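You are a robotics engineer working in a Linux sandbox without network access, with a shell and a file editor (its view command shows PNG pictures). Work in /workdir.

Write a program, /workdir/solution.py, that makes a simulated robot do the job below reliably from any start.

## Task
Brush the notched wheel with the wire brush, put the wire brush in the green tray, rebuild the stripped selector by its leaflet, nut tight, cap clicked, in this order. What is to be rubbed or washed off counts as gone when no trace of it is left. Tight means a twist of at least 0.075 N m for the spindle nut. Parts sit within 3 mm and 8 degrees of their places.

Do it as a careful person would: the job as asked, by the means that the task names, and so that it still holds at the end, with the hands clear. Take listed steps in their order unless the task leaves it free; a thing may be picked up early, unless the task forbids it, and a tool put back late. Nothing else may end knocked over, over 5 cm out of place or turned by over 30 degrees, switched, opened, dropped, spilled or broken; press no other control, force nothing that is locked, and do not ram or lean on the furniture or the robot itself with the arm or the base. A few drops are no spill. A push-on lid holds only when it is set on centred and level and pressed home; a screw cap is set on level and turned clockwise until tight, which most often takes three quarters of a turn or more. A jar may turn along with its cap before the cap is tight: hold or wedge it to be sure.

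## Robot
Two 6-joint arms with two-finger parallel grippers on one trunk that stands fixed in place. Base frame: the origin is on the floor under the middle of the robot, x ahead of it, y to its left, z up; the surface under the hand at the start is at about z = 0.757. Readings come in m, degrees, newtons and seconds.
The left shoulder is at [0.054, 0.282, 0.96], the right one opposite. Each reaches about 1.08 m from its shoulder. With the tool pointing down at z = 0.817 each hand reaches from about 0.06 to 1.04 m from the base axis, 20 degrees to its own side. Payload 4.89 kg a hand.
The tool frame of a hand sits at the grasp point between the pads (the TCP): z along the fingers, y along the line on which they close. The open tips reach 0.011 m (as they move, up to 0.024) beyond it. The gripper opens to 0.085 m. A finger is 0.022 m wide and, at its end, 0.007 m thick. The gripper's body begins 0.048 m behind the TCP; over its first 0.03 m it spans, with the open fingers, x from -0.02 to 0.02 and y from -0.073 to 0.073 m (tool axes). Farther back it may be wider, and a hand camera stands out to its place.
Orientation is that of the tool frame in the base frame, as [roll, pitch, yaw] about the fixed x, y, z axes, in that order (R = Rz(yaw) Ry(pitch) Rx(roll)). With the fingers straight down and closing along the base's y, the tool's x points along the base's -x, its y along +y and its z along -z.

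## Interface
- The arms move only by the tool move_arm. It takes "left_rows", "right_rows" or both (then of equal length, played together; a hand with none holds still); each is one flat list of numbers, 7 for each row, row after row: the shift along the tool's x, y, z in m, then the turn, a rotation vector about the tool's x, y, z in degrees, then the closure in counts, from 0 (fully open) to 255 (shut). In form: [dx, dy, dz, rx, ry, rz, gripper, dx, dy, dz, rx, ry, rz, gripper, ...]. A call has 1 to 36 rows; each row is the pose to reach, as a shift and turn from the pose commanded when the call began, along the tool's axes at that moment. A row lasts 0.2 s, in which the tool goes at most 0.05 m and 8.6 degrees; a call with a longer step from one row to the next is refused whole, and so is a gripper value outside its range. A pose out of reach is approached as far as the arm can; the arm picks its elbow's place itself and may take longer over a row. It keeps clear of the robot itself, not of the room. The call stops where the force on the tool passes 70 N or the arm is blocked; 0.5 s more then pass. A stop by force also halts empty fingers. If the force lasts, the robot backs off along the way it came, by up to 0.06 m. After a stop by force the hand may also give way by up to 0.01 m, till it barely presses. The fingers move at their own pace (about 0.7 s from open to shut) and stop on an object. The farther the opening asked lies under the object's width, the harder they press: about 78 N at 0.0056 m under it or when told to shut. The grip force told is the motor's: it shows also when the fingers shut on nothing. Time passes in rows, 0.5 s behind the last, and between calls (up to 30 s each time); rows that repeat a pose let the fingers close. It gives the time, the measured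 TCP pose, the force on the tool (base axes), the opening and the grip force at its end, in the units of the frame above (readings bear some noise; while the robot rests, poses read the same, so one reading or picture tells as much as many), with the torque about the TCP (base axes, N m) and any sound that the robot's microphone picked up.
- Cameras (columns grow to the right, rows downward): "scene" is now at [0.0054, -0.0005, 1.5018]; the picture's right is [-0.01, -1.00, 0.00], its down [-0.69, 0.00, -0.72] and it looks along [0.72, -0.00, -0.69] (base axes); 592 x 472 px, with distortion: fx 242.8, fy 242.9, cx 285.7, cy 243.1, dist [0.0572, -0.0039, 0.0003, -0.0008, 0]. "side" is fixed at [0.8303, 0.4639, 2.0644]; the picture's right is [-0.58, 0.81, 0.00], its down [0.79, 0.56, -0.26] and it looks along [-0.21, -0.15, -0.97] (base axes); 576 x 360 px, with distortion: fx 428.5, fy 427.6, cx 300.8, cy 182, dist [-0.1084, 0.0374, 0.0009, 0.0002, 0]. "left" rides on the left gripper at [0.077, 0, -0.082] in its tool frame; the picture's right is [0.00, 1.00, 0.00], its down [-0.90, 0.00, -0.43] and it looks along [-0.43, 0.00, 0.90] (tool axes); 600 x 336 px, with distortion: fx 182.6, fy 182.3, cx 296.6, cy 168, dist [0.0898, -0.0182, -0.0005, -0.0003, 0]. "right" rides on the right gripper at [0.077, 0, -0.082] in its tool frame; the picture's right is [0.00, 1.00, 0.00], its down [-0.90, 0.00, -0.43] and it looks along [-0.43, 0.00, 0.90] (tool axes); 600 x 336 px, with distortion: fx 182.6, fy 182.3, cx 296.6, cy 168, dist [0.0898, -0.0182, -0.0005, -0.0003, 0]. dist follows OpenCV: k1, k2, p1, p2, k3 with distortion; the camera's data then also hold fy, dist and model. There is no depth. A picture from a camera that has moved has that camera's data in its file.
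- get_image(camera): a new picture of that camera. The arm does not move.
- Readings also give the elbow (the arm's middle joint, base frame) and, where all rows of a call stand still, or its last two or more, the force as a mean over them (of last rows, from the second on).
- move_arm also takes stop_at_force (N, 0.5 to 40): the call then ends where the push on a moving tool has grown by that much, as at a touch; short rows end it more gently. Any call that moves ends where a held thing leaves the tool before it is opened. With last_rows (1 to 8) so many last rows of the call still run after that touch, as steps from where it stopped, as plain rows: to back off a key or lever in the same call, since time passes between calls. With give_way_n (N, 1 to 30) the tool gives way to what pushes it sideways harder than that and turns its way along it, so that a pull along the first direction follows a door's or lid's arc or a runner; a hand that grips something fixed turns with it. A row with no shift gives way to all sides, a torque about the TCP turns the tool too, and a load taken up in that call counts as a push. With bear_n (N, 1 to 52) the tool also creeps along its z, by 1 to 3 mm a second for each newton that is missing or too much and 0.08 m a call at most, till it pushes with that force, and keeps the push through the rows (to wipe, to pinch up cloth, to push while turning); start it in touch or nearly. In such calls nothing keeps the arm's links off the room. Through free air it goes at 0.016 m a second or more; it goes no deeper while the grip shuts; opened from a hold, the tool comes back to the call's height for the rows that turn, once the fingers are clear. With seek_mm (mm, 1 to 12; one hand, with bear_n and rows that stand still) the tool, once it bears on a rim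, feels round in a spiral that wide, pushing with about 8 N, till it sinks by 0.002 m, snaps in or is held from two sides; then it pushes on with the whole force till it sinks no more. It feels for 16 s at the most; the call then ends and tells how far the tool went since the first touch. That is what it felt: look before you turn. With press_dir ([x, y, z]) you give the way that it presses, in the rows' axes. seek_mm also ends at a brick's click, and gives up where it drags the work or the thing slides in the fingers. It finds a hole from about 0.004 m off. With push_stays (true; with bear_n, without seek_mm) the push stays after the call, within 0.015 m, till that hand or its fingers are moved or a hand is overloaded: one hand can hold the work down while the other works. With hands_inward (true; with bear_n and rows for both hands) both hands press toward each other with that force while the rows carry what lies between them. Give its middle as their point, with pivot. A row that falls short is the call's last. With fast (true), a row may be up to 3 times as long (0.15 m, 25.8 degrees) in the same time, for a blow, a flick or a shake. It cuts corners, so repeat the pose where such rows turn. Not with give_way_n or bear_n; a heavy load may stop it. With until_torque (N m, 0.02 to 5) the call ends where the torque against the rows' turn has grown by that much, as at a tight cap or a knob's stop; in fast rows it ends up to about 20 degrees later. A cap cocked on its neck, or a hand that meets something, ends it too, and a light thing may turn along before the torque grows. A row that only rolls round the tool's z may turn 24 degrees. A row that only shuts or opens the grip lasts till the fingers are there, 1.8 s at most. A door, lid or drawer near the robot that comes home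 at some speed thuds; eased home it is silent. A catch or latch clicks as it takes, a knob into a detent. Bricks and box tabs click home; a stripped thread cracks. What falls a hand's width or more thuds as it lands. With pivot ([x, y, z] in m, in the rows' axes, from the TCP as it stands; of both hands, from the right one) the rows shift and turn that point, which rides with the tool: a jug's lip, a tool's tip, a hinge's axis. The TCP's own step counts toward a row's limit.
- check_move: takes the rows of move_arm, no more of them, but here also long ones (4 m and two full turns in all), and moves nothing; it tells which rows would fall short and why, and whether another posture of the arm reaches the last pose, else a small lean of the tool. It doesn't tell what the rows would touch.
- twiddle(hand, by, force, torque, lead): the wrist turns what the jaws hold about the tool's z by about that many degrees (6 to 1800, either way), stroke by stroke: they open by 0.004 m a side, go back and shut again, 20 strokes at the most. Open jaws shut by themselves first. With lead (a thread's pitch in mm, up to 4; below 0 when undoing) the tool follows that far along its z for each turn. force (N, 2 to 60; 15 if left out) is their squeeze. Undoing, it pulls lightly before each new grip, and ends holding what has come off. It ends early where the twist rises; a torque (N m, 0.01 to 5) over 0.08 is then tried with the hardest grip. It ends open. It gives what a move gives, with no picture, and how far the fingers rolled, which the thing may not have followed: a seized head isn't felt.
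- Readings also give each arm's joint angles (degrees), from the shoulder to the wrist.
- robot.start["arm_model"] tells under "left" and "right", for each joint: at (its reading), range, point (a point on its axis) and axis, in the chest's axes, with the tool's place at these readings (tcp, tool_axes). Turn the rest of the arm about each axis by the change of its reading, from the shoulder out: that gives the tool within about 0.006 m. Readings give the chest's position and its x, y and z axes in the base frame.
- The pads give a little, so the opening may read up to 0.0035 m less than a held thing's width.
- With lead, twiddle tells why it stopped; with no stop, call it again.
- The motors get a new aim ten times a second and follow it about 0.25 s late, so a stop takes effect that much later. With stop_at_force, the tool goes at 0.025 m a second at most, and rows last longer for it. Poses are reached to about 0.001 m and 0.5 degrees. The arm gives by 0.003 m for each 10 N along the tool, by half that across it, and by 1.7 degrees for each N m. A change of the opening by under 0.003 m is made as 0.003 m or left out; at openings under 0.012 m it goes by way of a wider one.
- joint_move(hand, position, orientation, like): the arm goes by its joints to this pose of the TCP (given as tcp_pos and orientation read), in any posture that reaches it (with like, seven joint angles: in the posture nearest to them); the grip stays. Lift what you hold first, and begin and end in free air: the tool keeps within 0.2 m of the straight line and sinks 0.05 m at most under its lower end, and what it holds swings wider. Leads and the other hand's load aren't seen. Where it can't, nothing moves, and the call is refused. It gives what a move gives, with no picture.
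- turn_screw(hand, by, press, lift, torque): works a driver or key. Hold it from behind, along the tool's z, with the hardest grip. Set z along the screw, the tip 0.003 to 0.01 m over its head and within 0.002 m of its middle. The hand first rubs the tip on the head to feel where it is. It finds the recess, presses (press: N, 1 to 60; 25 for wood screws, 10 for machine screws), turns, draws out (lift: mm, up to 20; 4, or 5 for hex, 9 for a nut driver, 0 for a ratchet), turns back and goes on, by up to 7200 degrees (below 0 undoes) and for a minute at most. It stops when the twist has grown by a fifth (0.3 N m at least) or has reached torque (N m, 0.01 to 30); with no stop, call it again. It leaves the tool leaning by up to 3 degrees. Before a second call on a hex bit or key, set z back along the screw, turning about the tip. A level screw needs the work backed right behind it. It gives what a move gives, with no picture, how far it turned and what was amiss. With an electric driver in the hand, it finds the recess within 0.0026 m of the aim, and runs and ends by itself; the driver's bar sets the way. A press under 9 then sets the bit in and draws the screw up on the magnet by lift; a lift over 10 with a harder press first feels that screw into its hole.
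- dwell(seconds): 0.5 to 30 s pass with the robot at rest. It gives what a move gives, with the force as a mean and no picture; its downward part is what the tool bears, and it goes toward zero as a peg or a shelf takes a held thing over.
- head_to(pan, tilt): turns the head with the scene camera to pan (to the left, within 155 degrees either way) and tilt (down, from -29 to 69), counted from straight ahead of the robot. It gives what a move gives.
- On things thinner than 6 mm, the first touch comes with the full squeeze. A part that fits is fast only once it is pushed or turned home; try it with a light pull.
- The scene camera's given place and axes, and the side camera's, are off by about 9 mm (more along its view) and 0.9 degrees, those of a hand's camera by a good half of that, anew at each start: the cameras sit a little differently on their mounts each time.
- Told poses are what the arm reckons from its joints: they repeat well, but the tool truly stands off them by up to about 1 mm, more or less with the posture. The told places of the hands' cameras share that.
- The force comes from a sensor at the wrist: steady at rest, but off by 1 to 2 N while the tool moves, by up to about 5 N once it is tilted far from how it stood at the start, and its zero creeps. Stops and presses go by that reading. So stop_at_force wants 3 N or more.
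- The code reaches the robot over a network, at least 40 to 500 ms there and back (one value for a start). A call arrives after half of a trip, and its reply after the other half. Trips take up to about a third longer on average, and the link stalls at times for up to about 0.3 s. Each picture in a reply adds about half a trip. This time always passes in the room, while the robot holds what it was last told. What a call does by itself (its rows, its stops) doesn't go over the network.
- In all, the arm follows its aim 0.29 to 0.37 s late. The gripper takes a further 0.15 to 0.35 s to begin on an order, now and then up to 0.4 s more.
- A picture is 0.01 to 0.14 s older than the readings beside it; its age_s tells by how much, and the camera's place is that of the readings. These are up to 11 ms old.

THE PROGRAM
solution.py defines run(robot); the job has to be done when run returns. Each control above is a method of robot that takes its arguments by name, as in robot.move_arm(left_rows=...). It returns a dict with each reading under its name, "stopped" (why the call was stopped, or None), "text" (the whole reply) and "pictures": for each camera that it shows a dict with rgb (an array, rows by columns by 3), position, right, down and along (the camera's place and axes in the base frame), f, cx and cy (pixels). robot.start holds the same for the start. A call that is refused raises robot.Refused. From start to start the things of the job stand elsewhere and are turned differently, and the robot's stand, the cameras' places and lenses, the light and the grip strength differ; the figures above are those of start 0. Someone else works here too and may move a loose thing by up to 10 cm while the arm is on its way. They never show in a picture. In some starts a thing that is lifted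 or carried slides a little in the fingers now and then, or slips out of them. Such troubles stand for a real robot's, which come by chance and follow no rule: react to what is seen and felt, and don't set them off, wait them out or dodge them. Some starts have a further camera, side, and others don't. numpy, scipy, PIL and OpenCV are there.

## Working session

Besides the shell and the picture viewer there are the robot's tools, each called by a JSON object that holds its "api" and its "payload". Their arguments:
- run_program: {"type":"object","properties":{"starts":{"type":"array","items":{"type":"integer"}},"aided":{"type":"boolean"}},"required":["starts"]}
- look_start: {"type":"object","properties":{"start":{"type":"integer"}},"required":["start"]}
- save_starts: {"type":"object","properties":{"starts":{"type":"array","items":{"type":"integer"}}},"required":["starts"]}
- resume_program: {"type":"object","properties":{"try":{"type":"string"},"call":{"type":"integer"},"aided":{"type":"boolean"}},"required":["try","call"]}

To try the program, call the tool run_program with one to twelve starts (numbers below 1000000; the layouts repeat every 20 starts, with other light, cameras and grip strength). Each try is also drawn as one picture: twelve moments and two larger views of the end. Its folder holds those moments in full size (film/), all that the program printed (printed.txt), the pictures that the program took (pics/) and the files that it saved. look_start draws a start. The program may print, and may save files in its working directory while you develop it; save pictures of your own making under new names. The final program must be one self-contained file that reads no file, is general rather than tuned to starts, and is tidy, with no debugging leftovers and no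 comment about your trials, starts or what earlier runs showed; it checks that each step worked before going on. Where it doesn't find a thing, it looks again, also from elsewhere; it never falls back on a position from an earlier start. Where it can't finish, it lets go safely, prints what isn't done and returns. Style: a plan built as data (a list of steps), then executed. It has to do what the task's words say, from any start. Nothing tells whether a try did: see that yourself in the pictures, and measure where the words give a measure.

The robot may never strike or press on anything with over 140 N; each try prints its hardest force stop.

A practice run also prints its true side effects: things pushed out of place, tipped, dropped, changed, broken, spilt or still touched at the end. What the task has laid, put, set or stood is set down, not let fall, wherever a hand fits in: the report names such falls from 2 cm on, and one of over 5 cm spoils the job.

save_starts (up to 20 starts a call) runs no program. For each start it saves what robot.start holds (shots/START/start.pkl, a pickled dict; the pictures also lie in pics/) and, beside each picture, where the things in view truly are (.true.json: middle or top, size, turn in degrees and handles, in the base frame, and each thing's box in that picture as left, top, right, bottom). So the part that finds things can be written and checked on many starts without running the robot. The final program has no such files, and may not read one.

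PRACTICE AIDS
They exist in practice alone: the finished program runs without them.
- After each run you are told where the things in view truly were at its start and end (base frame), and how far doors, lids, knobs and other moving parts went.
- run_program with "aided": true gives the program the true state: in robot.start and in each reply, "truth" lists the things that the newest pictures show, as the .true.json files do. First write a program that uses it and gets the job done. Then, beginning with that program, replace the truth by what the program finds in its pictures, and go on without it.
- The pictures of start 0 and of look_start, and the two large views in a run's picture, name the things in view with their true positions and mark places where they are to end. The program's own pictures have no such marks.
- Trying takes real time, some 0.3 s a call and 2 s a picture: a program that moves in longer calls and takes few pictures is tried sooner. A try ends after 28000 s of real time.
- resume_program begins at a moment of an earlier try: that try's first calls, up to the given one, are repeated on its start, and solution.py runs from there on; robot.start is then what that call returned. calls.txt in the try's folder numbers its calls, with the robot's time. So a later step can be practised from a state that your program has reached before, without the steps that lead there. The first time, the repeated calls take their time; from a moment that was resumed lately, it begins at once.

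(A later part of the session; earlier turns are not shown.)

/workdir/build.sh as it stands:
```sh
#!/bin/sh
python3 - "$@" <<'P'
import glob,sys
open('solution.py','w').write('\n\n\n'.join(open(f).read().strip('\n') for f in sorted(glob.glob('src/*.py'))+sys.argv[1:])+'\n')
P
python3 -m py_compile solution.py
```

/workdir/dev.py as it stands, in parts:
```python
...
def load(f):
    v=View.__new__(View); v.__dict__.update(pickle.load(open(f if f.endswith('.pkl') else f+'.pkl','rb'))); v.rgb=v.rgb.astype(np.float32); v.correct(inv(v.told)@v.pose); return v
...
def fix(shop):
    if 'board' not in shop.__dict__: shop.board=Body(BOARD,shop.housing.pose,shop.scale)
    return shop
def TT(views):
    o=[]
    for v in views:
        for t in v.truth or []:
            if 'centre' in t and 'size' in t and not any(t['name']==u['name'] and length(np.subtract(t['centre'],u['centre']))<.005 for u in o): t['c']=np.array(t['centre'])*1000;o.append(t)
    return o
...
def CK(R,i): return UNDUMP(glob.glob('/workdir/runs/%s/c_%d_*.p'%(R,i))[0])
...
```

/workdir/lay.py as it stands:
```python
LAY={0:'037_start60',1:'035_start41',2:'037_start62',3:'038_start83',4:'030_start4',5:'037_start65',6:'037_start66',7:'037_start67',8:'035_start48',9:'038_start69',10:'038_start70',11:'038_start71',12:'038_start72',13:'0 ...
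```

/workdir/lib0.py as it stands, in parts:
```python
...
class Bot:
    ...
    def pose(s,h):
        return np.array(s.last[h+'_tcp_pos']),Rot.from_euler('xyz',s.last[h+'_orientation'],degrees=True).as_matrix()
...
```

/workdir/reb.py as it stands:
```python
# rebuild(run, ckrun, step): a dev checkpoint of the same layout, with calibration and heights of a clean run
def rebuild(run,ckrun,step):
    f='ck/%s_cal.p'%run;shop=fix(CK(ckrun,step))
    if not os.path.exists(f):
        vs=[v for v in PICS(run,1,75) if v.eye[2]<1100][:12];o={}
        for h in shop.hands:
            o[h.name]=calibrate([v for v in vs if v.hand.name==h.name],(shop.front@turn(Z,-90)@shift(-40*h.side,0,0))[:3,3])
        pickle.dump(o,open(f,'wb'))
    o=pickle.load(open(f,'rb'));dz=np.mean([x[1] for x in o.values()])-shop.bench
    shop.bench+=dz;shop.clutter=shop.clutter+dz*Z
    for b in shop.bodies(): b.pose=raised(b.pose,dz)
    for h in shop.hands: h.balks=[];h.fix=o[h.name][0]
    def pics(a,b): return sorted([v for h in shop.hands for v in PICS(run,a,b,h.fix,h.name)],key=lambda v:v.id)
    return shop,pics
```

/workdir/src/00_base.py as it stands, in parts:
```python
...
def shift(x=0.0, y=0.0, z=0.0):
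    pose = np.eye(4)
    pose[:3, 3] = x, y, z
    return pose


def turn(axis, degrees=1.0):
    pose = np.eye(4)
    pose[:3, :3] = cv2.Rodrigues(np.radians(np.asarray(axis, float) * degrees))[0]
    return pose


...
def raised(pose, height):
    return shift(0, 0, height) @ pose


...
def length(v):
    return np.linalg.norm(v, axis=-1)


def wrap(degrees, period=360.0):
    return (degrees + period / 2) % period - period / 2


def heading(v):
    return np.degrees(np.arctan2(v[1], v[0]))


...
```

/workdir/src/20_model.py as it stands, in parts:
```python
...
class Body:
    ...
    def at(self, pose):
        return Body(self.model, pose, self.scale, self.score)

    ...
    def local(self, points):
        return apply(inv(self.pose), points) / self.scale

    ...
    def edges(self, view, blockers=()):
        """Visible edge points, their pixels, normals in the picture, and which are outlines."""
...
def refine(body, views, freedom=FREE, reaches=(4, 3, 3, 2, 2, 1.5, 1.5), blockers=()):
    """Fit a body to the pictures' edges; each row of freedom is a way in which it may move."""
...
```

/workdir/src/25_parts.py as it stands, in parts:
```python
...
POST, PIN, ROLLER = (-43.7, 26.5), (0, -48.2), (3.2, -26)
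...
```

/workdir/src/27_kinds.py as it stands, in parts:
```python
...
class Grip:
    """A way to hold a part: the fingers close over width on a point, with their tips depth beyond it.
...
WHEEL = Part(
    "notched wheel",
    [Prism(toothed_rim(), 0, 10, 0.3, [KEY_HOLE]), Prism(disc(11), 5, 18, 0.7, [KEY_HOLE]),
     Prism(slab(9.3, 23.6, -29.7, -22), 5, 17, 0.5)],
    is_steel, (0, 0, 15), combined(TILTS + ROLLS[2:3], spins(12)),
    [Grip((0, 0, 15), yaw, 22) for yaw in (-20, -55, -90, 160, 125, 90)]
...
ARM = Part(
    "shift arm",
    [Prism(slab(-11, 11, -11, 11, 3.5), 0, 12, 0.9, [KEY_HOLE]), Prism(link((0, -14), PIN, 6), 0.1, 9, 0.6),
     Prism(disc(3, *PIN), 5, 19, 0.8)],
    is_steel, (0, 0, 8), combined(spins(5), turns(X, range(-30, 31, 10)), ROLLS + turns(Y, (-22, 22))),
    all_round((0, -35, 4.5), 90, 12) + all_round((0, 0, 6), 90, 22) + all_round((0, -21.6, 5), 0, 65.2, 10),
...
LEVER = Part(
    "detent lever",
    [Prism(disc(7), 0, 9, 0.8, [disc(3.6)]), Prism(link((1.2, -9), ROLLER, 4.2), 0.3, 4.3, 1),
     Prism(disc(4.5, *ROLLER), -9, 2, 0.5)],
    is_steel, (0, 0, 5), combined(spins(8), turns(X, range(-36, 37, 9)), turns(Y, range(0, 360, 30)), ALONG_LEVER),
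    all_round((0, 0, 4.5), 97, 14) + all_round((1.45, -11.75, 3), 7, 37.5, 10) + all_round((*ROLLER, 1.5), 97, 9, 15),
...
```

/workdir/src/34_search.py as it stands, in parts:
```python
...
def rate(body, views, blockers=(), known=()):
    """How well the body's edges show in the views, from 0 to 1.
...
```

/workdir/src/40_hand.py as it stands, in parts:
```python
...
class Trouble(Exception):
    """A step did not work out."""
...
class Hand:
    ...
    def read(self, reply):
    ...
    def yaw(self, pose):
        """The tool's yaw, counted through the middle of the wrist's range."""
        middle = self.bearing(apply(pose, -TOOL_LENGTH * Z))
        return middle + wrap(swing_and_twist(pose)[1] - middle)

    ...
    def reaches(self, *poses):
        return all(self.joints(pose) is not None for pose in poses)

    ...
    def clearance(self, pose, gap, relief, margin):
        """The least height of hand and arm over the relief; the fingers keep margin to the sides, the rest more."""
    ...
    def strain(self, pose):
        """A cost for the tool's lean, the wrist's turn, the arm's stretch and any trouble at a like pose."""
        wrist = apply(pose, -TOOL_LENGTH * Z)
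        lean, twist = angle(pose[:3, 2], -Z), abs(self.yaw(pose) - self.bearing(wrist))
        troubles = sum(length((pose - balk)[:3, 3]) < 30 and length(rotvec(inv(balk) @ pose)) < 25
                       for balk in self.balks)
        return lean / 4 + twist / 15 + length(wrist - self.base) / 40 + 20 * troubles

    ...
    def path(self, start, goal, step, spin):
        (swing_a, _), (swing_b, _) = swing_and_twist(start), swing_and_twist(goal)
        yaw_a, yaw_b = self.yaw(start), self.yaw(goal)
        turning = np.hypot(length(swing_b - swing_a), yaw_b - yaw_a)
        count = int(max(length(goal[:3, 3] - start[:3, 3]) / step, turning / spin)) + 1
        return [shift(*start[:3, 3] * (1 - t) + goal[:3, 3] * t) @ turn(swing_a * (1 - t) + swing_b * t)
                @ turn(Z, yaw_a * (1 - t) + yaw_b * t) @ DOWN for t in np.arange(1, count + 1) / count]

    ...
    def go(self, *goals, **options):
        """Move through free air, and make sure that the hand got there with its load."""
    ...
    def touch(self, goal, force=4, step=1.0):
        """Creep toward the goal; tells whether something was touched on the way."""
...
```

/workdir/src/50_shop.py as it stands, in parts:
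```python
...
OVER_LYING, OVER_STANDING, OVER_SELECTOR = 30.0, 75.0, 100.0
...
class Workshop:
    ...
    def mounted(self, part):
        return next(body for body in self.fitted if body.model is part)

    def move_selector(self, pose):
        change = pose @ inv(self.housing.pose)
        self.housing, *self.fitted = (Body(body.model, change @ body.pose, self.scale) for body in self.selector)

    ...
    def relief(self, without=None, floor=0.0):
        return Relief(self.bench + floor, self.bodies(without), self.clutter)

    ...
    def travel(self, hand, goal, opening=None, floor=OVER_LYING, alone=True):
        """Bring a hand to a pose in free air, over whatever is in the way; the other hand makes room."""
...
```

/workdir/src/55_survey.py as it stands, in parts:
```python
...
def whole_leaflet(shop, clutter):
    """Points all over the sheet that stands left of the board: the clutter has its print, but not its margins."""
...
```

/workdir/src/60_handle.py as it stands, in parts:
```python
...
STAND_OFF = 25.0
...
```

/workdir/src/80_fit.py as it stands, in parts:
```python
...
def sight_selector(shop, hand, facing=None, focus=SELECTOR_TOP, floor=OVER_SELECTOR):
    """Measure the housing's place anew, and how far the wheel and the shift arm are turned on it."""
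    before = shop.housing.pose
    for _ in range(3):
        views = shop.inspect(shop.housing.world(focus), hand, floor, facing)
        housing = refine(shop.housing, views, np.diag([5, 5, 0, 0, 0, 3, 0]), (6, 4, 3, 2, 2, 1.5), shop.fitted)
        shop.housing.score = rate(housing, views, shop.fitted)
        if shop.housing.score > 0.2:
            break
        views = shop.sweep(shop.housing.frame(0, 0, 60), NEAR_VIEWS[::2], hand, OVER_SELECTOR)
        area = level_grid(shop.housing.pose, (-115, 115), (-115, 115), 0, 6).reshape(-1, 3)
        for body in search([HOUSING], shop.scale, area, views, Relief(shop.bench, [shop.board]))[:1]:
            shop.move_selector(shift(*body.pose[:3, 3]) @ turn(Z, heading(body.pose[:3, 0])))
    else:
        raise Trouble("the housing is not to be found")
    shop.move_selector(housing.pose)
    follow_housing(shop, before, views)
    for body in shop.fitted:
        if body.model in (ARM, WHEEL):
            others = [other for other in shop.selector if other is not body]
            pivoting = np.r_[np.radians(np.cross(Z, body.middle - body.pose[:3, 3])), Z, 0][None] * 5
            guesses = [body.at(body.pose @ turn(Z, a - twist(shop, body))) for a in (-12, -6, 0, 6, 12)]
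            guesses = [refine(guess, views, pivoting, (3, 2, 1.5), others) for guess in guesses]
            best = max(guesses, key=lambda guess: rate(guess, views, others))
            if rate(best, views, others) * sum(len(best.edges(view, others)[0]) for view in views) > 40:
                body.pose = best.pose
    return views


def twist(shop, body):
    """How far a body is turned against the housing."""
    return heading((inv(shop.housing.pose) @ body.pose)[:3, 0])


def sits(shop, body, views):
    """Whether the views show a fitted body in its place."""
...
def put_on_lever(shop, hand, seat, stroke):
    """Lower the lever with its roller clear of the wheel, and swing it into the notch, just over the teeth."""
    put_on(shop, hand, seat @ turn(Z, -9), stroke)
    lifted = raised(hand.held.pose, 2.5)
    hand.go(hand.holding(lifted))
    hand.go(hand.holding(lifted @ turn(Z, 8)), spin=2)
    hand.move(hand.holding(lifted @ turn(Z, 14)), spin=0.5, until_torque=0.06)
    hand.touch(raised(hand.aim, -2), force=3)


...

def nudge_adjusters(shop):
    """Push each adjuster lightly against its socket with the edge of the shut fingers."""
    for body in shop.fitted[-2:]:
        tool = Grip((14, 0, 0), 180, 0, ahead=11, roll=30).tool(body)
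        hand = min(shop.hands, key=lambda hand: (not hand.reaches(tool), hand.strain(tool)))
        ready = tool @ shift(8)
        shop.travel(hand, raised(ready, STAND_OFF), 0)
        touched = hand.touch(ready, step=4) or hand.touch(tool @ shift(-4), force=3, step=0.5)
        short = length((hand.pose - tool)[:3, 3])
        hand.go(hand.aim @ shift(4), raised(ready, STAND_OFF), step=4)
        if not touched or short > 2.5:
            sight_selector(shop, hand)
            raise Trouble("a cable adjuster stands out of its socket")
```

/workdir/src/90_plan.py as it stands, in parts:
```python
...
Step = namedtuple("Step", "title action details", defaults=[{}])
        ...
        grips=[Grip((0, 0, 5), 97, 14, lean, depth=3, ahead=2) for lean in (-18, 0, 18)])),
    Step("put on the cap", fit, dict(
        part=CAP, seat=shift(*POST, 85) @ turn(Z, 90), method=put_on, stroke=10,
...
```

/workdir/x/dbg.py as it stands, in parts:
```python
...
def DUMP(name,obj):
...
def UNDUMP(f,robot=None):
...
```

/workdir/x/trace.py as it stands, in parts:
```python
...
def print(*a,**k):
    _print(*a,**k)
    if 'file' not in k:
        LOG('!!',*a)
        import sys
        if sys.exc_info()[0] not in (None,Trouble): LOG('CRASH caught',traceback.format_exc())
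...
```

```bash
cd /workdir && sed -n '70,100p' x/trace.py; for r in runs/03[5-8]_start*; do echo "== $r"; awk '/STEP 11 /{f=1} /STEP 12 /{f=0} f' $r/log.txt | grep -B3 -A1 "   force" | tail -5 | cut -d']' -f2- | cut -c1-130; done 2>&1 | head -90
```

```text
                _,first,n,clock=os.path.basename(f)[:-2].split('_');first=int(first)
                if abs(float(clock)-robot.start['clock'])<cfg.get('slack',3):
                    shop=UNDUMP(f,spy)
                    if all(length(h.pose[:3,3]-np.array(robot.start[h.name+'_tcp_pos'])*1000)<3 for h in shop.hands): break
            else: LOG('no checkpoint',robot.start['clock']);return
            shop.fitted=[b if b.pose[2,3]>500 else b.at(shop.housing.pose@b.pose) for b in shop.fitted]
            DBG['n']=int(n);LOG('resumed',f)
            for h in shop.hands: h.read(robot.start)
        else: shop=Workshop(spy)
        DBG['shop']=shop
        if 'experiment' in globals(): return experiment(shop)
        for i,step in list(enumerate(PLAN))[first:cfg.get('last',99)]:
            if i: shop.left.read(spy.dwell(seconds=0.5));DUMP('c_%d_%d_%.1f'%(i,DBG['n'],DBG['clock']),shop)
            LOG('STEP',i,step.title);DBG['cap']=DBG['n']+cfg.get('cap',250)*(1.6 if i in(1,2) else 1)
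            if i in cfg.get('skip',[]): continue
            if not carry_out(shop,step): LOG('FAILED');break
        else: LOG('ALL DONE')
        shop.left.read(spy.dwell(seconds=0.5));DUMP('c_%d_%d_%.1f'%(i+1,DBG['n'],DBG['clock']),shop)
        if cfg.get('last',99)>20:
            carry_out(shop,Step('empty',empty_hands))
            if len(shop.fitted)==10: sight_selector(shop,shop.nearer_hand(shop.housing.middle))
            carry_out(shop,Step('withdraw',withdraw))
        LOG('END',resource.getrusage(0).ru_maxrss>>10,'MB',[p.name for p in missing_parts(shop)])
    except (Exception,GeneratorExit): LOG('CRASH',traceback.format_exc())

_lk2=Hand.look
def _look3(h):
    v=_lk2(h)
    if h.load and v.truth:
        ts=[t for t in v.truth if 'size' in t and 'centre' in t and t['name'].split()[-1]==h.load.model.name.split()[-1]]
        if ts:
== runs/035_start40
== runs/035_start41
   hold [-0.17  0.    0.  ] [-0. -0. -0.]
    > move_arm stopped in row 24 (left hand): TOUCH
    touch [-43.8  26.6  74.5] y-9 gap 13.7 F [0.1 0.6 1.7] Tz 0.0
    force [-0.6  0.9  0.3] [-0.11 -0.06 -0.06] z 874.0
    touch [-43.9  26.8  75.4] y5 gap 13.7 F [0.  1.  1.3] Tz -0.07
== runs/035_start43
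    > move_arm hardest press of base, trunk or arm so far: 51 N
    > move_arm hardest press of base, trunk or arm so far: 51 N
    > move_arm hardest press of base, trunk or arm so far: 51 N | stopped in row 12 (left hand): the torque grew by the amount ask
    force [-0.6  2.1 -0.4] [-0.24 -0.13 -0.12] z 863.5
    > move_arm hardest press of base, trunk or arm so far: 51 N | stopped in row 3 (left hand): TOUCH
== runs/035_start48
    > move_arm stopped in row 24 (left hand): TOUCH
    touch [-43.4  26.7  75.1] y-9 gap 13.7 F [-0.2  0.   0.4] Tz -0.03
    > move_arm stopped in row 12 (left hand): the torque grew by the amount asked
    force [ 0.  -0.3 -0.3] [ 0.07 -0.01 -0.03] z 876.6
    touch [-43.6  27.2  75.7] y5 gap 13.7 F [-0.2  0.  -0.2] Tz -0.04
== runs/035_start54
    > move_arm stopped in row 22 (left hand): TOUCH
    touch [-44.1  27.2  75.3] y-9 gap 13.3 F [ 0.8 -0.8  1.5] Tz 0.03
    > move_arm stopped in row 13 (left hand): the torque grew by the amount asked
    force [ 0.9 -0.6  0.7] [ 0.07  0.12 -0.06] z 860.5
    > move_arm stopped in row 3 (left hand): TOUCH
== runs/035_start56
    > move_arm stopped in row 24 (left hand): TOUCH
    touch [-44.   26.6  75.3] y-9 gap 13.5 F [-0.3 -0.4  0. ] Tz 0.01
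    > move_arm stopped in row 13 (left hand): the torque grew by the amount asked
    force [ 0.5 -0.4 -1.5] [ 0.12 -0.07 -0.05] z 871.8
    touch [-44.   26.9  76. ] y5 gap 13.5 F [ 0.1 -0.6 -1. ] Tz -0.02
== runs/036_start40
== runs/037_start60
    > move_arm stopped in row 24 (left hand): TOUCH
    touch [-43.9  26.7  74.8] y-9 gap 14.0 F [ 0.9 -1.6  0.6] Tz 0.05
    > move_arm stopped in row 13 (left hand): the torque grew by the amount asked
    force [ 1.1  0.2 -0.5] [0.2  0.18 0.01] z 868.6
    touch [-44.1  26.2  75.5] y5 gap 13.6 F [ 0.9 -0.1  0.3] Tz 0.02
== runs/037_start62
    > move_arm stopped in row 23 (left hand): TOUCH
    touch [-44.   26.7  75.1] y-9 gap 13.4 F [ 0.4 -0.5  1.3] Tz -0.02
    > move_arm stopped in row 12 (left hand): the torque grew by the amount asked
    force [0.7 0.  0.4] [ 0.1   0.12 -0.05] z 864.7
    touch [-44.4  26.5  76.4] y4 gap 13.1 F [ 0.5 -0.4  2.5] Tz -0.08
== runs/037_start63
    touch [-43.7  26.7  88.7] y-9 gap 13.1 F [-1.4 -0.7 -0.9] Tz 0.03
    > move_arm stopped in row 17 (left hand): TOUCH
    touch [-44.1  26.6  75.6] y-9 gap 13.1 F [-1.2 -0.8  0.1] Tz 0.05
    force [-0.9 -1.6 -1.5] [ 0.2  -0.11 -0.02] z 864.8
    > move_arm stopped in row 3 (left hand): TOUCH
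== runs/037_start65
    > move_arm stopped in row 22 (right hand): TOUCH
    touch [-44.   26.1  75.4] y-9 gap 12.7 F [0.8 0.  0.1] Tz 0.01
    > move_arm stopped in row 13 (right hand): the torque grew by the amount asked
    force [ 0.9  0.4 -0.1] [ 0.    0.05 -0.02] z 869.9
    touch [-43.9  26.2  76.4] y4 gap 12.7 F [1.4 0.  1. ] Tz -0.02
== runs/037_start66
   hold [0.11 0.   0.  ] [-0. -0. -0.]
    > move_arm stopped in row 22 (left hand): TOUCH
    touch [-43.6  26.8  75.3] y-9 gap 13.3 F [-0.6 -1.3  0.8] Tz 0.06
    force [-0.9 -1.5 -0.6] [ 0.12 -0.09  0.06] z 869.1
    touch [-43.8  27.   76.4] y5 gap 13.3 F [-0.2 -1.  -0.3] Tz 0.06
== runs/037_start67
    > move_arm stopped in row 24 (left hand): TOUCH
    touch [-43.6  26.8  75. ] y-9 gap 13.3 F [-0.8  0.1 -0.6] Tz 0.0
    > move_arm stopped in row 12 (left hand): the torque grew by the amount asked
    force [-0.6  0.7 -1.2] [ 0.04 -0.13 -0.04] z 859.1
    touch [-44.2  26.7  75.9] y4 gap 13.3 F [-0.6 -0.1 -0.7] Tz -0.03
== runs/038_start69
    > move_arm stopped in row 21 (left hand): TOUCH
    touch [-43.8  26.6  75.5] y-9 gap 13.1 F [ 1.7  0.2 -0.4] Tz -0.04
    > move_arm stopped in row 10 (left hand): the torque grew by the amount asked
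    force [ 1.4  1.2 -1. ] [-0.04  0.07 -0.05] z 858.4
    touch [-44.2  26.7  76.7] y3 gap 13.1 F [1.8 0.9 0.7] Tz -0.09
== runs/038_start70
    touch [-43.9  26.8  88.3] y-9 gap 13.6 F [-1.   0.2 -0.5] Tz 0.01
    > move_arm stopped in row 17 (left hand): TOUCH
    touch [-43.7  26.4  75.8] y-9 gap 13.6 F [-0.9  0.4  0.6] Tz 0.0
    force [-0.9  0.6  0. ] [-0.02 -0.19 -0.03] z 876.6
    touch [-43.8  26.5  77.3] y5 gap 13.6 F [-1.2  0.6  1.7] Tz -0.06
== runs/038_start71
   hold [0.27 0.   0.  ] [-0. -0.  0.]
    > move_arm stopped in row 21 (left hand): TOUCH
    touch [-44.3  26.8  75.4] y-9 gap 12.8 F [-0.1  0.   2. ] Tz 0.02
    force [-0.5  0.2  0.3] [-0.05 -0.09  0.02] z 858.1
    touch [-43.8  26.7  76.2] y5 gap 12.8 F [-0.2  0.1  0.1] Tz 0.02
== runs/038_start72
    > move_arm stopped in row 21 (left hand): TOUCH
    touch [-43.8  26.8  75.6] y-9 gap 12.7 F [ 1.3 -0.1  0.5] Tz -0.01
    > move_arm stopped in row 13 (left hand): the torque grew by the amount asked
```

```bash
cd /workdir && cat > t10.py <<'EOF'
exec(open('dev.py').read())
for R in sorted(glob.glob('runs/03[2-8]_start*')):
    c=glob.glob(R+'/c_12_*.p')
    if not c: continue
    n=int(os.path.basename(c[0]).split('_')[2])
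    f=[x for x in sorted(glob.glob(R+'/v*.p')) if int(x[-6:-2])<=n]
    if not f: continue
    d=UNDUMP(f[-1]);shop=fix(d['shop']);g=d['views']
    try: body=shop.mounted(LEVER)
    except StopIteration: continue
    others=[o for o in shop.selector if o is not body]
    piv=np.r_[np.radians(np.cross(Z,body.middle-body.pose[:3,3])),Z,0][None]*5
    gs=[refine(body.at(body.pose@turn(Z,x-twist(shop,body))),g,piv,(3,2,1.5),others) for x in (-12,-6,0,6,12)]
    sc=[float(rate(x,g,others)) for x in gs];b=gs[int(np.argmax(sc))]
    T=[t for t in TT(g) if t['name']=='detent lever']
    print(R[5:],'best %.1f'%twist(shop,b),'w %.0f'%(max(sc)*sum(len(b.edges(v,others)[0]) for v in g)),'true %.0f'%wrap(T[0]['yaw']-heading(shop.housing.pose[:3,0])) if T else '',' '.join('%.0f:%.2f'%(twist(shop,x),s) for x,s in zip(gs,sc)),sits(shop,b,g) if 0 else '')
EOF
python3 t10.py
```

```text
032_start35 best 0.9 w 214 true 1 -12:0.19 -4:0.21 1:0.33 2:0.30 12:0.19 
032_start36 best 1.4 w 170 true 1 -12:0.16 -4:0.18 1:0.26 4:0.22 11:0.17 
032_start37 best -0.6 w 179 true 1 -12:0.14 -2:0.26 -1:0.27 2:0.23 12:0.17 
032_start38 best 0.8 w 200 true 1 -12:0.16 -2:0.25 1:0.30 3:0.27 13:0.19 
032_start39 best 0.5 w 176 true 1 -13:0.13 -3:0.19 0:0.27 3:0.22 13:0.15 
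034_start34 best 0.4 w 193 true 1 -12:0.15 -3:0.22 0:0.29 2:0.24 11:0.15 
035_start41 best -0.1 w 221 true -0 -13:0.20 -2:0.31 -0:0.34 1:0.30 12:0.21 
035_start43 best 1.7 w 243 true 1 -13:0.20 -2:0.26 2:0.38 3:0.35 10:0.24 
035_start48 best 2.1 w 251 true 2 -13:0.23 -4:0.27 2:0.39 3:0.35 11:0.28 
035_start54 best 0.9 w 250 true 1 -12:0.20 -2:0.27 1:0.39 2:0.33 12:0.23 
035_start56 best 1.3 w 182 true 2 -13:0.12 -1:0.25 1:0.27 2:0.26 9:0.14 
037_start60 best 0.9 w 217 true 2 -13:0.18 -1:0.32 1:0.33 4:0.29 10:0.21 
037_start62 best 1.0 w 217 true 2 -12:0.20 -3:0.27 1:0.33 2:0.33 12:0.22 
037_start63 best 1.6 w 206 true 1 -12:0.15 -3:0.19 2:0.32 2:0.31 12:0.18 
037_start65 best 1.0 w 197 true 2 -12:0.13 -4:0.18 1:0.30 2:0.26 12:0.17 
037_start66 best 0.8 w 237 true 1 -12:0.18 -3:0.24 1:0.37 2:0.34 12:0.21 
037_start67 best 1.3 w 214 true 2 -12:0.15 -3:0.19 1:0.33 2:0.29 11:0.17 
038_start69 best -0.1 w 220 true 0 -12:0.19 -2:0.32 -0:0.34 2:0.31 12:0.21 
038_start70 best 0.6 w 206 true 2 -12:0.15 -2:0.22 1:0.31 3:0.26 12:0.17 
038_start71 best 1.1 w 258 true 1 -12:0.19 0:0.37 1:0.38 1:0.38 11:0.22 
038_start72 best -0.6 w 227 true -1 -13:0.19 -1:0.32 -1:0.34 2:0.31 13:0.22 
038_start73 best 0.8 w 220 true 2 -12:0.16 -0:0.30 1:0.33 1:0.32 11:0.19 
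038_start83 best 0.5 w 236 true 2 -13:0.17 -0:0.33 1:0.36 1:0.36 13:0.19 
```

```bash
cd /workdir && cat ed.py && python3 - <<'EOF'
import re
p='src/80_fit.py';s=open(p).read()
s=s.replace('''"""Measure the housing's place anew, and how far the wheel and the shift arm are turned on it."""''','''"""Measure the housing's place anew, and how far the shift arm, the wheel and the lever are turned on it."""''')
s=s.replace("if body.model in (ARM, WHEEL):","if body.model in (ARM, WHEEL, LEVER):")
s=s.replace('''    """Lower the lever with its roller clear of the wheel, and swing it into the notch, just over the teeth."""
''','''    """Lower the lever with its roller clear of the wheel, and swing it into the notch, just over the teeth.

    Its round hub may have swivelled between the pads, so the swing goes on until the notch is felt.
    """
''')
s=s.replace("lifted @ turn(Z, 14)), spin=0.5","lifted @ turn(Z, 29)), spin=0.5")
i=s.index("def nudge_adjusters")
s=s[:i]+'''def push_lightly(shop, body, point, yaw, roll=0.0):
    """Push a fitted body against its stop, with the edge of the shut fingers on this point; gives the hand."""
    tool = Grip(point, yaw, 0, ahead=11, roll=roll).tool(body)
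    hand = min(shop.hands, key=lambda hand: (not hand.reaches(tool), hand.strain(tool)))
    ready = tool @ shift(8)
    shop.travel(hand, raised(ready, STAND_OFF), 0)
    touched = hand.touch(ready, step=4) or hand.touch(tool @ shift(-4), force=3, step=0.5)
    short = length((hand.pose - tool)[:3, 3])
    hand.go(hand.aim @ shift(4), raised(ready, STAND_OFF), step=4)
    if not touched or short > 2.5:
        sight_selector(shop, hand)
        raise Trouble(f"the {body.model.name} stands out of its place")
    return hand


def nudge_lever(shop, tolerance):
    """Push the lever's roller into the notch for as long as it is seen to stand off."""
    for _ in range(3):
        lever = shop.mounted(LEVER)
        if twist(shop, lever) > -tolerance:
            return
        straight = lever.at(lever.pose @ turn(Z, -twist(shop, lever)))
        hand = push_lightly(shop, straight, (ROLLER[0] - 4.5, ROLLER[1], 1), yaw=0)
        sight_selector(shop, hand, focus=shop.housing.local(straight.feelers), floor=OVER_LYING)
    raise Trouble("the lever's roller stands off its notch")


def nudge_adjusters(shop):
    for adjuster in shop.fitted[-2:]:
        push_lightly(shop, adjuster, (14, 0, 0), yaw=180, roll=30)
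'''
open(p,'w').write(s)
p='src/90_plan.py';s=open(p).read()
s=s.replace('''    Step("put on the cap"''','''    Step("see that the lever's roller lies in the notch", nudge_lever, dict(tolerance=4)),
    Step("put on the cap"''')
open(p,'w').write(s)
EOF
diff <(cat bak/src056/*.py) <(cat src/*.py) | head -100
cat > t11.py <<'EOF'
exec(open('dev.py').read());exec(open('reb.py').read());exec(open('lay.py').read())
shop,pics=rebuild('057_start603','038_start83',12)
print([short(b) for b in shop.fitted],[short(b) for b in shop.loose])
g=pics(787,793);shop.move_selector(refine(shop.housing,g,np.diag([5,5,0,0,0,3,0]),(6,4,3,2,2,1.5),shop.fitted).pose)
shop.clutter=np.vstack([shop.clutter,whole_leaflet(shop,shop.clutter)])
DUMP('ck/c_11_735_1550.0',shop)
for k,R in LAY.items():
    try: s=fix(CK(R,12))
    except Exception as e: print(k,'none');continue
    s.fitted=[b if b.pose[2,3]>500 else b.at(s.housing.pose@b.pose) for b in s.fitted]
    L=s.mounted(LEVER);tool=Grip((ROLLER[0]-4.5,ROLLER[1],1),0,0,ahead=11).tool(L)
    h=min(s.hands,key=lambda h:(not h.reaches(tool),h.strain(tool)))
    s.clutter=np.vstack([s.clutter,whole_leaflet(s,s.clutter)])
    print(k,h.name,h.reaches(tool,raised(tool@shift(8),25)),'yaw %.0f'%h.yaw(tool),'clear %.1f %.1f'%(h.clearance(tool@shift(8),0,s.relief(),1),h.clearance(tool,0,s.relief(without=L),0)),s.housing.local(tool[:3,3]).round(1))
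EOF
python3 t11.py
```

```text
def sub(f,a,b,n=1):
    import glob
    f=glob.glob('/workdir/src/%s*.py'%f)[0] if f[0].isdigit() else f
    s=open(f).read()
    assert s.count(a)>=1,(f,a)
    assert n!=1 or s.count(a)==1,(f,a,s.count(a))
    open(f,'w').write(s.replace(a,b))
def fn(f,name,new):
    "replace a def (any indent) by new text"
    import glob,re
    f=glob.glob('/workdir/src/%s*.py'%f)[0] if f[0].isdigit() else f
    L=open(f).read().split('\n')
    i=[k for k,l in enumerate(L) if re.match(r'\s*(def|class) %s\b'%name,l)];assert len(i)==1,(name,i);i=i[0]
    ind=len(L[i])-len(L[i].lstrip());j=i+1
    while j<len(L) and (not L[j].strip() or len(L[j])-len(L[j].lstrip())>ind): j+=1
    if new.strip():
        while not L[j-1].strip(): j-=1
    L[i:j]=new.strip('\n').split('\n') if new.strip() else []
    open(f,'w').write('\n'.join(L))
2275c2275
<     """Measure the housing's place anew, and how far the wheel and the shift arm are turned on it."""
---
>     """Measure the housing's place anew, and how far the shift arm, the wheel and the lever are turned on it."""
2292c2292
<         if body.model in (ARM, WHEEL):
---
>         if body.model in (ARM, WHEEL, LEVER):
2405c2405,2408
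<     """Lower the lever with its roller clear of the wheel, and swing it into the notch, just over the teeth."""
---
>     """Lower the lever with its roller clear of the wheel, and swing it into the notch, just over the teeth.
> 
>     Its round hub may have swivelled between the pads, so the swing goes on until the notch is felt.
>     """
2410c2413
<     hand.move(hand.holding(lifted @ turn(Z, 14)), spin=0.5, until_torque=0.06)
---
>     hand.move(hand.holding(lifted @ turn(Z, 29)), spin=0.5, until_torque=0.06)
2511a2515,2541
> def push_lightly(shop, body, point, yaw, roll=0.0):
>     """Push a fitted body against its stop, with the edge of the shut fingers on this point; gives the hand."""
>     tool = Grip(point, yaw, 0, ahead=11, roll=roll).tool(body)
>     hand = min(shop.hands, key=lambda hand: (not hand.reaches(tool), hand.strain(tool)))
>     ready = tool @ shift(8)
>     shop.travel(hand, raised(ready, STAND_OFF), 0)
>     touched = hand.touch(ready, step=4) or hand.touch(tool @ shift(-4), force=3, step=0.5)
>     short = length((hand.pose - tool)[:3, 3])
>     hand.go(hand.aim @ shift(4), raised(ready, STAND_OFF), step=4)
>     if not touched or short > 2.5:
>         sight_selector(shop, hand)
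>         raise Trouble(f"the {body.model.name} stands out of its place")
>     return hand
> 
> 
> def nudge_lever(shop, tolerance):
>     """Push the lever's roller into the notch for as long as it is seen to stand off."""
>     for _ in range(3):
>         lever = shop.mounted(LEVER)
>         if twist(shop, lever) > -tolerance:
>             return
>         straight = lever.at(lever.pose @ turn(Z, -twist(shop, lever)))
>         hand = push_lightly(shop, straight, (ROLLER[0] - 4.5, ROLLER[1], 1), yaw=0)
>         sight_selector(shop, hand, focus=shop.housing.local(straight.feelers), floor=OVER_LYING)
>     raise Trouble("the lever's roller stands off its notch")
> 
> 
2513,2524c2543,2544
<     """Push each adjuster lightly against its socket with the edge of the shut fingers."""
<     for body in shop.fitted[-2:]:
<         tool = Grip((14, 0, 0), 180, 0, ahead=11, roll=30).tool(body)
<         hand = min(shop.hands, key=lambda hand: (not hand.reaches(tool), hand.strain(tool)))
<         ready = tool @ shift(8)
<         shop.travel(hand, raised(ready, STAND_OFF), 0)
<         touched = hand.touch(ready, step=4) or hand.touch(tool @ shift(-4), force=3, step=0.5)
<         short = length((hand.pose - tool)[:3, 3])
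<         hand.go(hand.aim @ shift(4), raised(ready, STAND_OFF), step=4)
<         if not touched or short > 2.5:
<             sight_selector(shop, hand)
<             raise Trouble("a cable adjuster stands out of its socket")
---
>     for adjuster in shop.fitted[-2:]:
>         push_lightly(shop, adjuster, (14, 0, 0), yaw=180, roll=30)
2554a2575
>     Step("see that the lever's roller lies in the notch", nudge_lever, dict(tolerance=4)),
['arm', 'spin', 'whee', 'nut', 'spri', 'leve'] ['adju', 'adju', 'cap', 'brus']
0 left True yaw -88 clear 21.2 10.7 [-56.    0.5  97.2]
1 left True yaw -99 clear 21.4 10.5 [-56.2   0.5  97.5]
2 left True yaw -97 clear 21.7 10.3 [-56.4   0.5  98. ]
3 left True yaw -90 clear 22.0 10.1 [-56.6   0.5  98.5]
4 left True yaw -77 clear 22.0 10.1 [-56.6   0.5  98.4]
5 left True yaw -102 clear 22.3 9.9 [-56.9   0.5  99. ]
6 left True yaw -93 clear 21.9 10.2 [-56.6   0.5  98.4]
7 left True yaw -97 clear 21.9 10.2 [-56.5   0.5  98.3]
8 left True yaw -86 clear 21.5 10.5 [-56.3   0.5  97.6]
9 left True yaw -94 clear 22.1 10.0 [-56.7   0.5  98.7]
10 left True yaw -93 clear 21.6 10.4 [-56.3   0.5  97.8]
11 left True yaw -85 clear 22.4 9.9 [-56.9   0.5  99.1]
12 left True yaw -80 clear 22.4 9.9 [-56.9   0.5  99.1]
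13 left True yaw -92 clear 22.0 10.2 [-56.6   0.5  98.4]
14 left True yaw -94 clear 22.1 10.1 [-56.7   0.5  98.6]
15 left True yaw -104 clear 21.1 10.7 [-56.    0.5  97.1]
16 left True yaw -93 clear 21.6 10.4 [-56.3   0.5  97.8]
17 left True yaw -89 clear 22.1 10.1 [-56.7   0.5  98.6]
18 left True yaw -84 clear 21.9 10.2 [-56.5   0.5  98.3]
19 left True yaw -85 clear 22.0 10.2 [-56.6   0.5  98.4]
```

```bash
cd /workdir && echo '{"cap":200,"from":"038_start83","force":"/workdir/ck/c_11_735_1550.0.p","last":15}' > cfg.json && ./build.sh x/dbg.py x/trace.py
```

```text
(no output)
```

{"api": "resume_program", "payload": {"try": "057_start603", "call": 735, "aided": true}}

```text
start 603: the program ran to its end; ended at 1677 s after 87 calls; force stops 0; side effects: none; picture: runs/058_start603/film.png
truly, at the start (base frame, m): wire brush middle [0.929, -0.037, 0.771], turned 17.0 degrees; notched wheel middle [0.735, 0.131, 0.782], turned 90.0 degrees; green tray top [0.693, -0.242, 0.761], turned -77.0 degrees; shift arm middle [0.585, 0.365, 0.77], turned -177.0 degrees; selector spindle middle [0.742, 0.055, 0.797], turned -90.0 degrees; lever spring middle [0.797, 0.45, 0.764], turned -85.0 degrees; detent lever middle [0.577, 0.238, 0.765], turned -160.0 degrees; brass shoe middle [0.63, 0.26, 0.771], turned 89.0 degrees; cable adjuster middle [0.638, 0.06, 0.771], turned 0.0 degrees; cable adjuster middle [0.637, -0.001, 0.771], turned 0.0 degrees; spindle nut middle [0.671, 0.335, 0.77], turned 129.0 degrees; black pivot cap middle [0.691, 0.421, 0.771], turned -155.0 degrees; selector housing middle [0.734, 0.254, 0.809], turned -90.0 degrees; selector parts board middle [0.69, 0.245, 0.771], turned -90.0 degrees; green tray middle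 [0.693, -0.242, 0.764], turned -77.0 degrees; piston middle [0.599, -0.465, 0.787], turned -60.0 degrees
truly, at the end (base frame, m): wire brush middle [0.692, -0.24, 0.775], turned -76.0 degrees; notched wheel middle [0.732, 0.254, 0.836], turned -94.0 degrees; green tray top [0.692, -0.241, 0.761], turned -77.0 degrees; shift arm middle [0.712, 0.255, 0.799], turned -91.0 degrees; selector spindle middle [0.733, 0.254, 0.821], turned -94.0 degrees; lever spring middle [0.757, 0.296, 0.831], turned -31.0 degrees; detent lever middle [0.746, 0.296, 0.836], turned -91.0 degrees; brass shoe middle [0.649, 0.168, 0.771], turned 98.0 degrees; cable adjuster middle [0.638, 0.06, 0.771], turned 0.0 degrees; cable adjuster middle [0.637, -0.001, 0.771], turned 0.0 degrees; spindle nut middle [0.733, 0.254, 0.849], turned 88.0 degrees; black pivot cap middle [0.757, 0.296, 0.851], turned -173.0 degrees; selector housing middle [0.733, 0.254, 0.809], turned -90.0 degrees; selector parts board middle [0.69, 0.245, 0.771], turned -90.0 degrees; selector wheel middle [0.958, 0.465, 0.803], turned to 0.0 degrees (shut -36.0, open 36.0); gear selector middle [0.963, 0.466, 0.785], turned -70.0 degrees
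truly, parts that move: roller lever turns from 0 (shut) to 18 (open) degrees: 0 at the start, 0 to 0 on the way, 0 at the end; selector wheel turns from -36 (shut) to 36 (open) degrees: 0 at the start, 0 to 0 on the way, 0 at the end; lever roller turns from 0 (shut) to 360 (open) degrees: 0 at the start, 0 to 0 on the way, 0 at the end
```

```bash
cd /workdir && cut -c1-170 runs/058_start603/log.txt; cat > t12.py <<'EOF'
exec(open('dev.py').read())
last=None
for f in sorted(glob.glob('runs/%s/p*.pkl'%sys.argv[1])):
    v=load(f);T={t['name']:t for t in v.truth or [] if 'yaw' in t}
    o=[(n.split()[-1],T[n]['yaw'],np.round(np.array(T[n]['centre'])*1000,1).tolist()) for n in('detent lever','notched wheel','selector housing') if n in T]
    if o!=last and len(o)==3: print(f[-8:-4],o);last=o
EOF
python3 t12.py 058_start603
```

```text
[735|0|c1] resumed /workdir/ck/c_11_735_1550.0.p
[736|1551|c1] STEP 11 put on the detent lever
[744|1560|c3]   rate 0.30 [ 0.3  1.5 42.6]
[744|1560|c3]   rate 0.12 [ -4.6 -19.8  32.6]
[744|1560|c3]   rate 0.06 [ -2.3 -20.1  32.6]
[744|1560|c3]   rate 0.40 [ -0.  -20.3  32.6]
[744|1560|c3]   rate 0.05 [  2.2 -20.2  32.6]
[744|1560|c3]   rate 0.02 [  4.3 -19.8  32.6]
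[744|1560|c3]   rate 0.40 [ -0.  -20.3  32.6]
[744|1560|c3]   rate 0.29 [ 0.2 -0.  70.5]
[744|1560|c3]   rate 0.30 [ 0.2 -0.  70.5]
[744|1560|c3]   rate 0.31 [ 0.2  0.  70.5]
[744|1560|c3]   rate 0.30 [ 0.2  0.  70.5]
[744|1560|c3]   rate 0.29 [ 0.2  0.  70.5]
[744|1560|c3]   rate 0.31 [ 0.2  0.  70.5]
[744|1560|c4]   rate 0.26 [-42.7  14.1  71.2]
[744|1560|c4]   rate 0.27 [-42.5  14.   71.2]
[744|1560|c4]   rate 0.21 [-41.5  13.9  71.2]
[744|1560|c4]   rate 0.17 [-40.   14.   71.2]
[744|1560|c4]   rate 0.17 [-38.6  14.3  71.2]
[744|1560|c4]   rate 0.27 [-42.5  14.   71.2]
[744|1560|c4]  housing moved [0.01 0.02] 0.06
[744|1560|c4]  STATE  h-90 whee 0,1,74 y0 t0 | arm 0,-21,35 y-1 t0 | spin 0,1,58 y0 t0 | spri -44,27,69 y56 t0 | leve -45,15,74 y-7 t5 | nut 0,1,88 y-179 t0
[744|1560|c4]  SEAT lever L1.19 [-0.3  0.3 -1.2] [5. 1. 0.] [-0.1  0.1]
[745|1563|c4] STEP 12 see that the lever's roller lies in the notch
[749|1575|c4]    > move_arm stopped in row 21 (left hand): TOUCH
[758|1588|c5]   rate 0.32 [ 0.1  1.6 42.6]
[758|1588|c5]   rate 0.09 [ -4.5 -19.8  32.6]
[758|1588|c5]   rate 0.06 [ -2.1 -20.2  32.6]
[758|1588|c5]   rate 0.41 [ -0.2 -20.3  32.6]
[758|1588|c5]   rate 0.05 [  2.  -20.2  32.6]
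[758|1588|c5]   rate 0.02 [  4.1 -19.8  32.6]
[758|1588|c5]   rate 0.41 [ -0.2 -20.3  32.6]
[758|1588|c6]   rate 0.26 [ 0.2 -0.  70.5]
[758|1588|c6]   rate 0.29 [ 0.2 -0.  70.5]
[758|1588|c6]   rate 0.28 [ 0.2  0.  70.5]
[758|1588|c6]   rate 0.26 [ 0.2  0.  70.5]
[758|1588|c6]   rate 0.26 [ 0.2  0.  70.5]
[758|1588|c6]   rate 0.29 [ 0.2 -0.  70.5]
[758|1588|c6]   rate 0.17 [-43.3  14.1  71.2]
[758|1588|c6]   rate 0.24 [-41.6  13.9  71.2]
[758|1588|c6]   rate 0.28 [-40.9  13.9  71.2]
[758|1588|c6]   rate 0.23 [-40.4  14.1  71.2]
[758|1588|c6]   rate 0.19 [-38.6  14.2  71.2]
[758|1588|c6]   rate 0.28 [-40.9  13.9  71.2]
[758|1588|c6]  housing moved [-0.21  0.12] -0.03
[758|1588|c6]  STATE  h-90 whee 1,1,74 y-3 t1 | arm -1,-21,35 y-1 t0 | spin 0,1,58 y-3 t1 | spri -44,27,69 y60 t0 | leve -44,15,74 y1 t5 | nut 0,1,88 y178 t1
[759|1591|c6] STEP 13 put on the cap
[768|1601|c7]  confirm cap L1.64 [-166.3  -41.3    4.3] y93 t0 was cap L1.64 [-166.6  -41.5    4.3] y88 t0
[777|1612|c8]   rate 0.37 [ 0.5  1.2 42.6]
[777|1612|c9]   rate 0.06 [ -4.1 -19.8  32.6]
[777|1612|c9]   rate 0.05 [ -2.2 -20.2  32.6]
[777|1612|c9]   rate 0.31 [ -0.3 -20.3  32.6]
[777|1612|c9]   rate 0.06 [  2.  -20.2  32.6]
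[777|1612|c9]   rate 0.07 [  4.2 -19.8  32.6]
[777|1612|c9]   rate 0.31 [ -0.3 -20.3  32.6]
[777|1612|c9]   rate 0.25 [ 0.2 -0.  70.5]
[777|1612|c9]   rate 0.28 [ 0.2 -0.  70.5]
[777|1612|c9]   rate 0.29 [ 0.2 -0.  70.5]
[777|1612|c9]   rate 0.25 [ 0.2  0.  70.5]
[777|1612|c9]   rate 0.26 [ 0.2  0.  70.5]
[777|1612|c9]   rate 0.29 [ 0.2 -0.  70.5]
[777|1612|c9]   rate 0.17 [-43.1  14.1  71.2]
[777|1612|c9]   rate 0.25 [-41.4  14.   71.2]
[777|1612|c9]   rate 0.26 [-41.1  13.9  71.2]
[777|1612|c9]   rate 0.27 [-40.3  14.   71.2]
[777|1612|c9]   rate 0.20 [-39.   14.2  71.2]
[777|1612|c9]   rate 0.27 [-40.3  14.   71.2]
[777|1612|c9]  housing moved [ 0.2  -0.34] -0.04
[777|1612|c9]  STATE  h-90 whee 1,1,74 y-3 t1 | arm -1,-21,35 y-1 t0 | spin 0,1,58 y-3 t1 | spri -44,27,69 y60 t0 | leve -44,15,74 y1 t5 | nut 0,1,88 y178 t1
[777|1612|c9]  pick left w 13.9 ah 0.0 open 21 cost 34 tilt 0
[780|1617|c9]   rate 0.63 [-166.4  -41.2    4.3]
[783|1623|c9]   gap 13.2 of 13.2
[786|1626|c10]    true-held [ 0.   0.6 -0.4] tilt 1 dyaw -174 
[790|1630|c10]   hold [0.16 0.   0.  ] [0. 0. 0.]
[792|1634|c10]    > move_arm stopped in row 12 (left hand): TOUCH
[792|1634|c10]    touch [-44.   26.7  85.4] y90 gap 13.2 F [0.2 0.1 1. ] Tz 0.02
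[802|1646|c11]   rate 0.31 [ 0.1  1.7 42.6]
[802|1646|c11]   rate 0.14 [ -4.9 -19.8  32.6]
[802|1646|c11]   rate 0.15 [ -2.  -20.2  32.6]
[802|1646|c11]   rate 0.30 [ -0.1 -20.3  32.6]
[802|1646|c11]   rate 0.18 [  1.5 -20.1  32.6]
[802|1646|c11]   rate 0.07 [  4.9 -19.8  32.6]
[802|1646|c11]   rate 0.30 [ -0.1 -20.3  32.6]
[802|1646|c11]   rate 0.28 [ 0.2 -0.  70.5]
[802|1646|c11]   rate 0.31 [ 0.2 -0.  70.5]
[802|1646|c11]   rate 0.31 [ 0.2 -0.  70.5]
[802|1646|c11]   rate 0.29 [ 0.2  0.  70.5]
[802|1646|c11]   rate 0.30 [ 0.2  0.  70.5]
[802|1646|c11]   rate 0.31 [ 0.2 -0.  70.5]
[802|1646|c12]   rate 0.14 [-43.3  14.1  71.2]
[802|1646|c12]   rate 0.27 [-41.5  14.   71.2]
[802|1646|c12]   rate 0.30 [-41.   13.9  71.2]
[802|1646|c12]   rate 0.22 [-40.3  14.   71.2]
[802|1646|c12]   rate 0.15 [-38.7  14.3  71.2]
[802|1646|c12]   rate 0.30 [-41.   13.9  71.2]
[802|1646|c12]  housing moved [-0.18  0.14] 0.20
[802|1646|c12]  STATE  h-90 whee 1,1,74 y-3 t1 | arm -1,-21,35 y-1 t0 | spin 0,1,58 y-3 t1 | spri -44,27,69 y60 t0 | leve -44,15,74 y1 t5 | nut 0,1,88 y178 t1 | cap -44,2
[802|1646|c12]  SEAT cap L1.17 [ 0.1 -0.2 -0.2] [-0. -2.  0.] [-0.9 -1. ]
[803|1648|c12] STEP 14 press the cap until it clicks
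[812|1659|c13]   rate 0.38 [ 0.6  1.4 42.6]
[812|1659|c13]   rate 0.06 [ -4.1 -19.8  32.6]
[812|1659|c13]   rate 0.08 [ -2.6 -20.1  32.6]
[812|1659|c13]   rate 0.32 [ -0.2 -20.3  32.6]
[812|1659|c13]   rate 0.07 [  2.1 -20.1  32.6]
[812|1659|c13]   rate 0.07 [  4.  -19.8  32.6]
[812|1659|c13]   rate 0.32 [ -0.2 -20.3  32.6]
[812|1659|c13]   rate 0.26 [ 0.2 -0.  70.5]
[812|1659|c13]   rate 0.29 [ 0.2 -0.  70.5]
[812|1659|c13]   rate 0.29 [ 0.2 -0.  70.5]
[812|1659|c13]   rate 0.26 [ 0.2  0.  70.5]
[812|1659|c13]   rate 0.27 [ 0.2  0.  70.5]
[812|1659|c13]   rate 0.29 [ 0.2 -0.  70.5]
[812|1659|c14]   rate 0.14 [-43.3  14.1  71.2]
[812|1659|c14]   rate 0.23 [-41.4  14.   71.2]
[812|1659|c14]   rate 0.25 [-41.   13.9  71.2]
[812|1659|c14]   rate 0.25 [-40.3  14.   71.2]
[812|1659|c14]   rate 0.16 [-39.1  14.2  71.2]
[812|1659|c14]   rate 0.25 [-41.   13.9  71.2]
[812|1659|c14]  housing moved [ 0.25 -0.07] -0.31
[812|1659|c14]  STATE  h-90 whee 1,1,74 y-3 t1 | arm -1,-21,35 y-1 t0 | spin 0,1,58 y-3 t1 | spri -44,27,69 y60 t0 | leve -44,15,74 y1 t5 | nut 0,1,88 y178 t1 | cap -44,2
[815|1668|c14]    > move_arm stopped in row 13 (left hand): TOUCH
[818|1671|c14]    force [ 0.2  1.  11.5] [-0.09  0.05  0.02] z 879.7
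[819|1672|c14]    > move_arm heard: snap
[819|1672|c14]    force [-3.2  1.1 15.3] [-0.06  0.2   0.03] z 878.9
[821|1675|c14] ALL DONE
[822|1676|c14] END 229 MB ['brass shoe']
0738 [('lever', -97.0, [746.0, 297.0, 836.0]), ('wheel', -90.0, [732.0, 254.0, 836.0]), ('housing', -90.0, [733.0, 254.0, 809.0])]
0752 [('lever', -89.0, [746.0, 296.0, 836.0]), ('wheel', -93.0, [732.0, 253.0, 836.0]), ('housing', -90.0, [733.0, 254.0, 809.0])]
```

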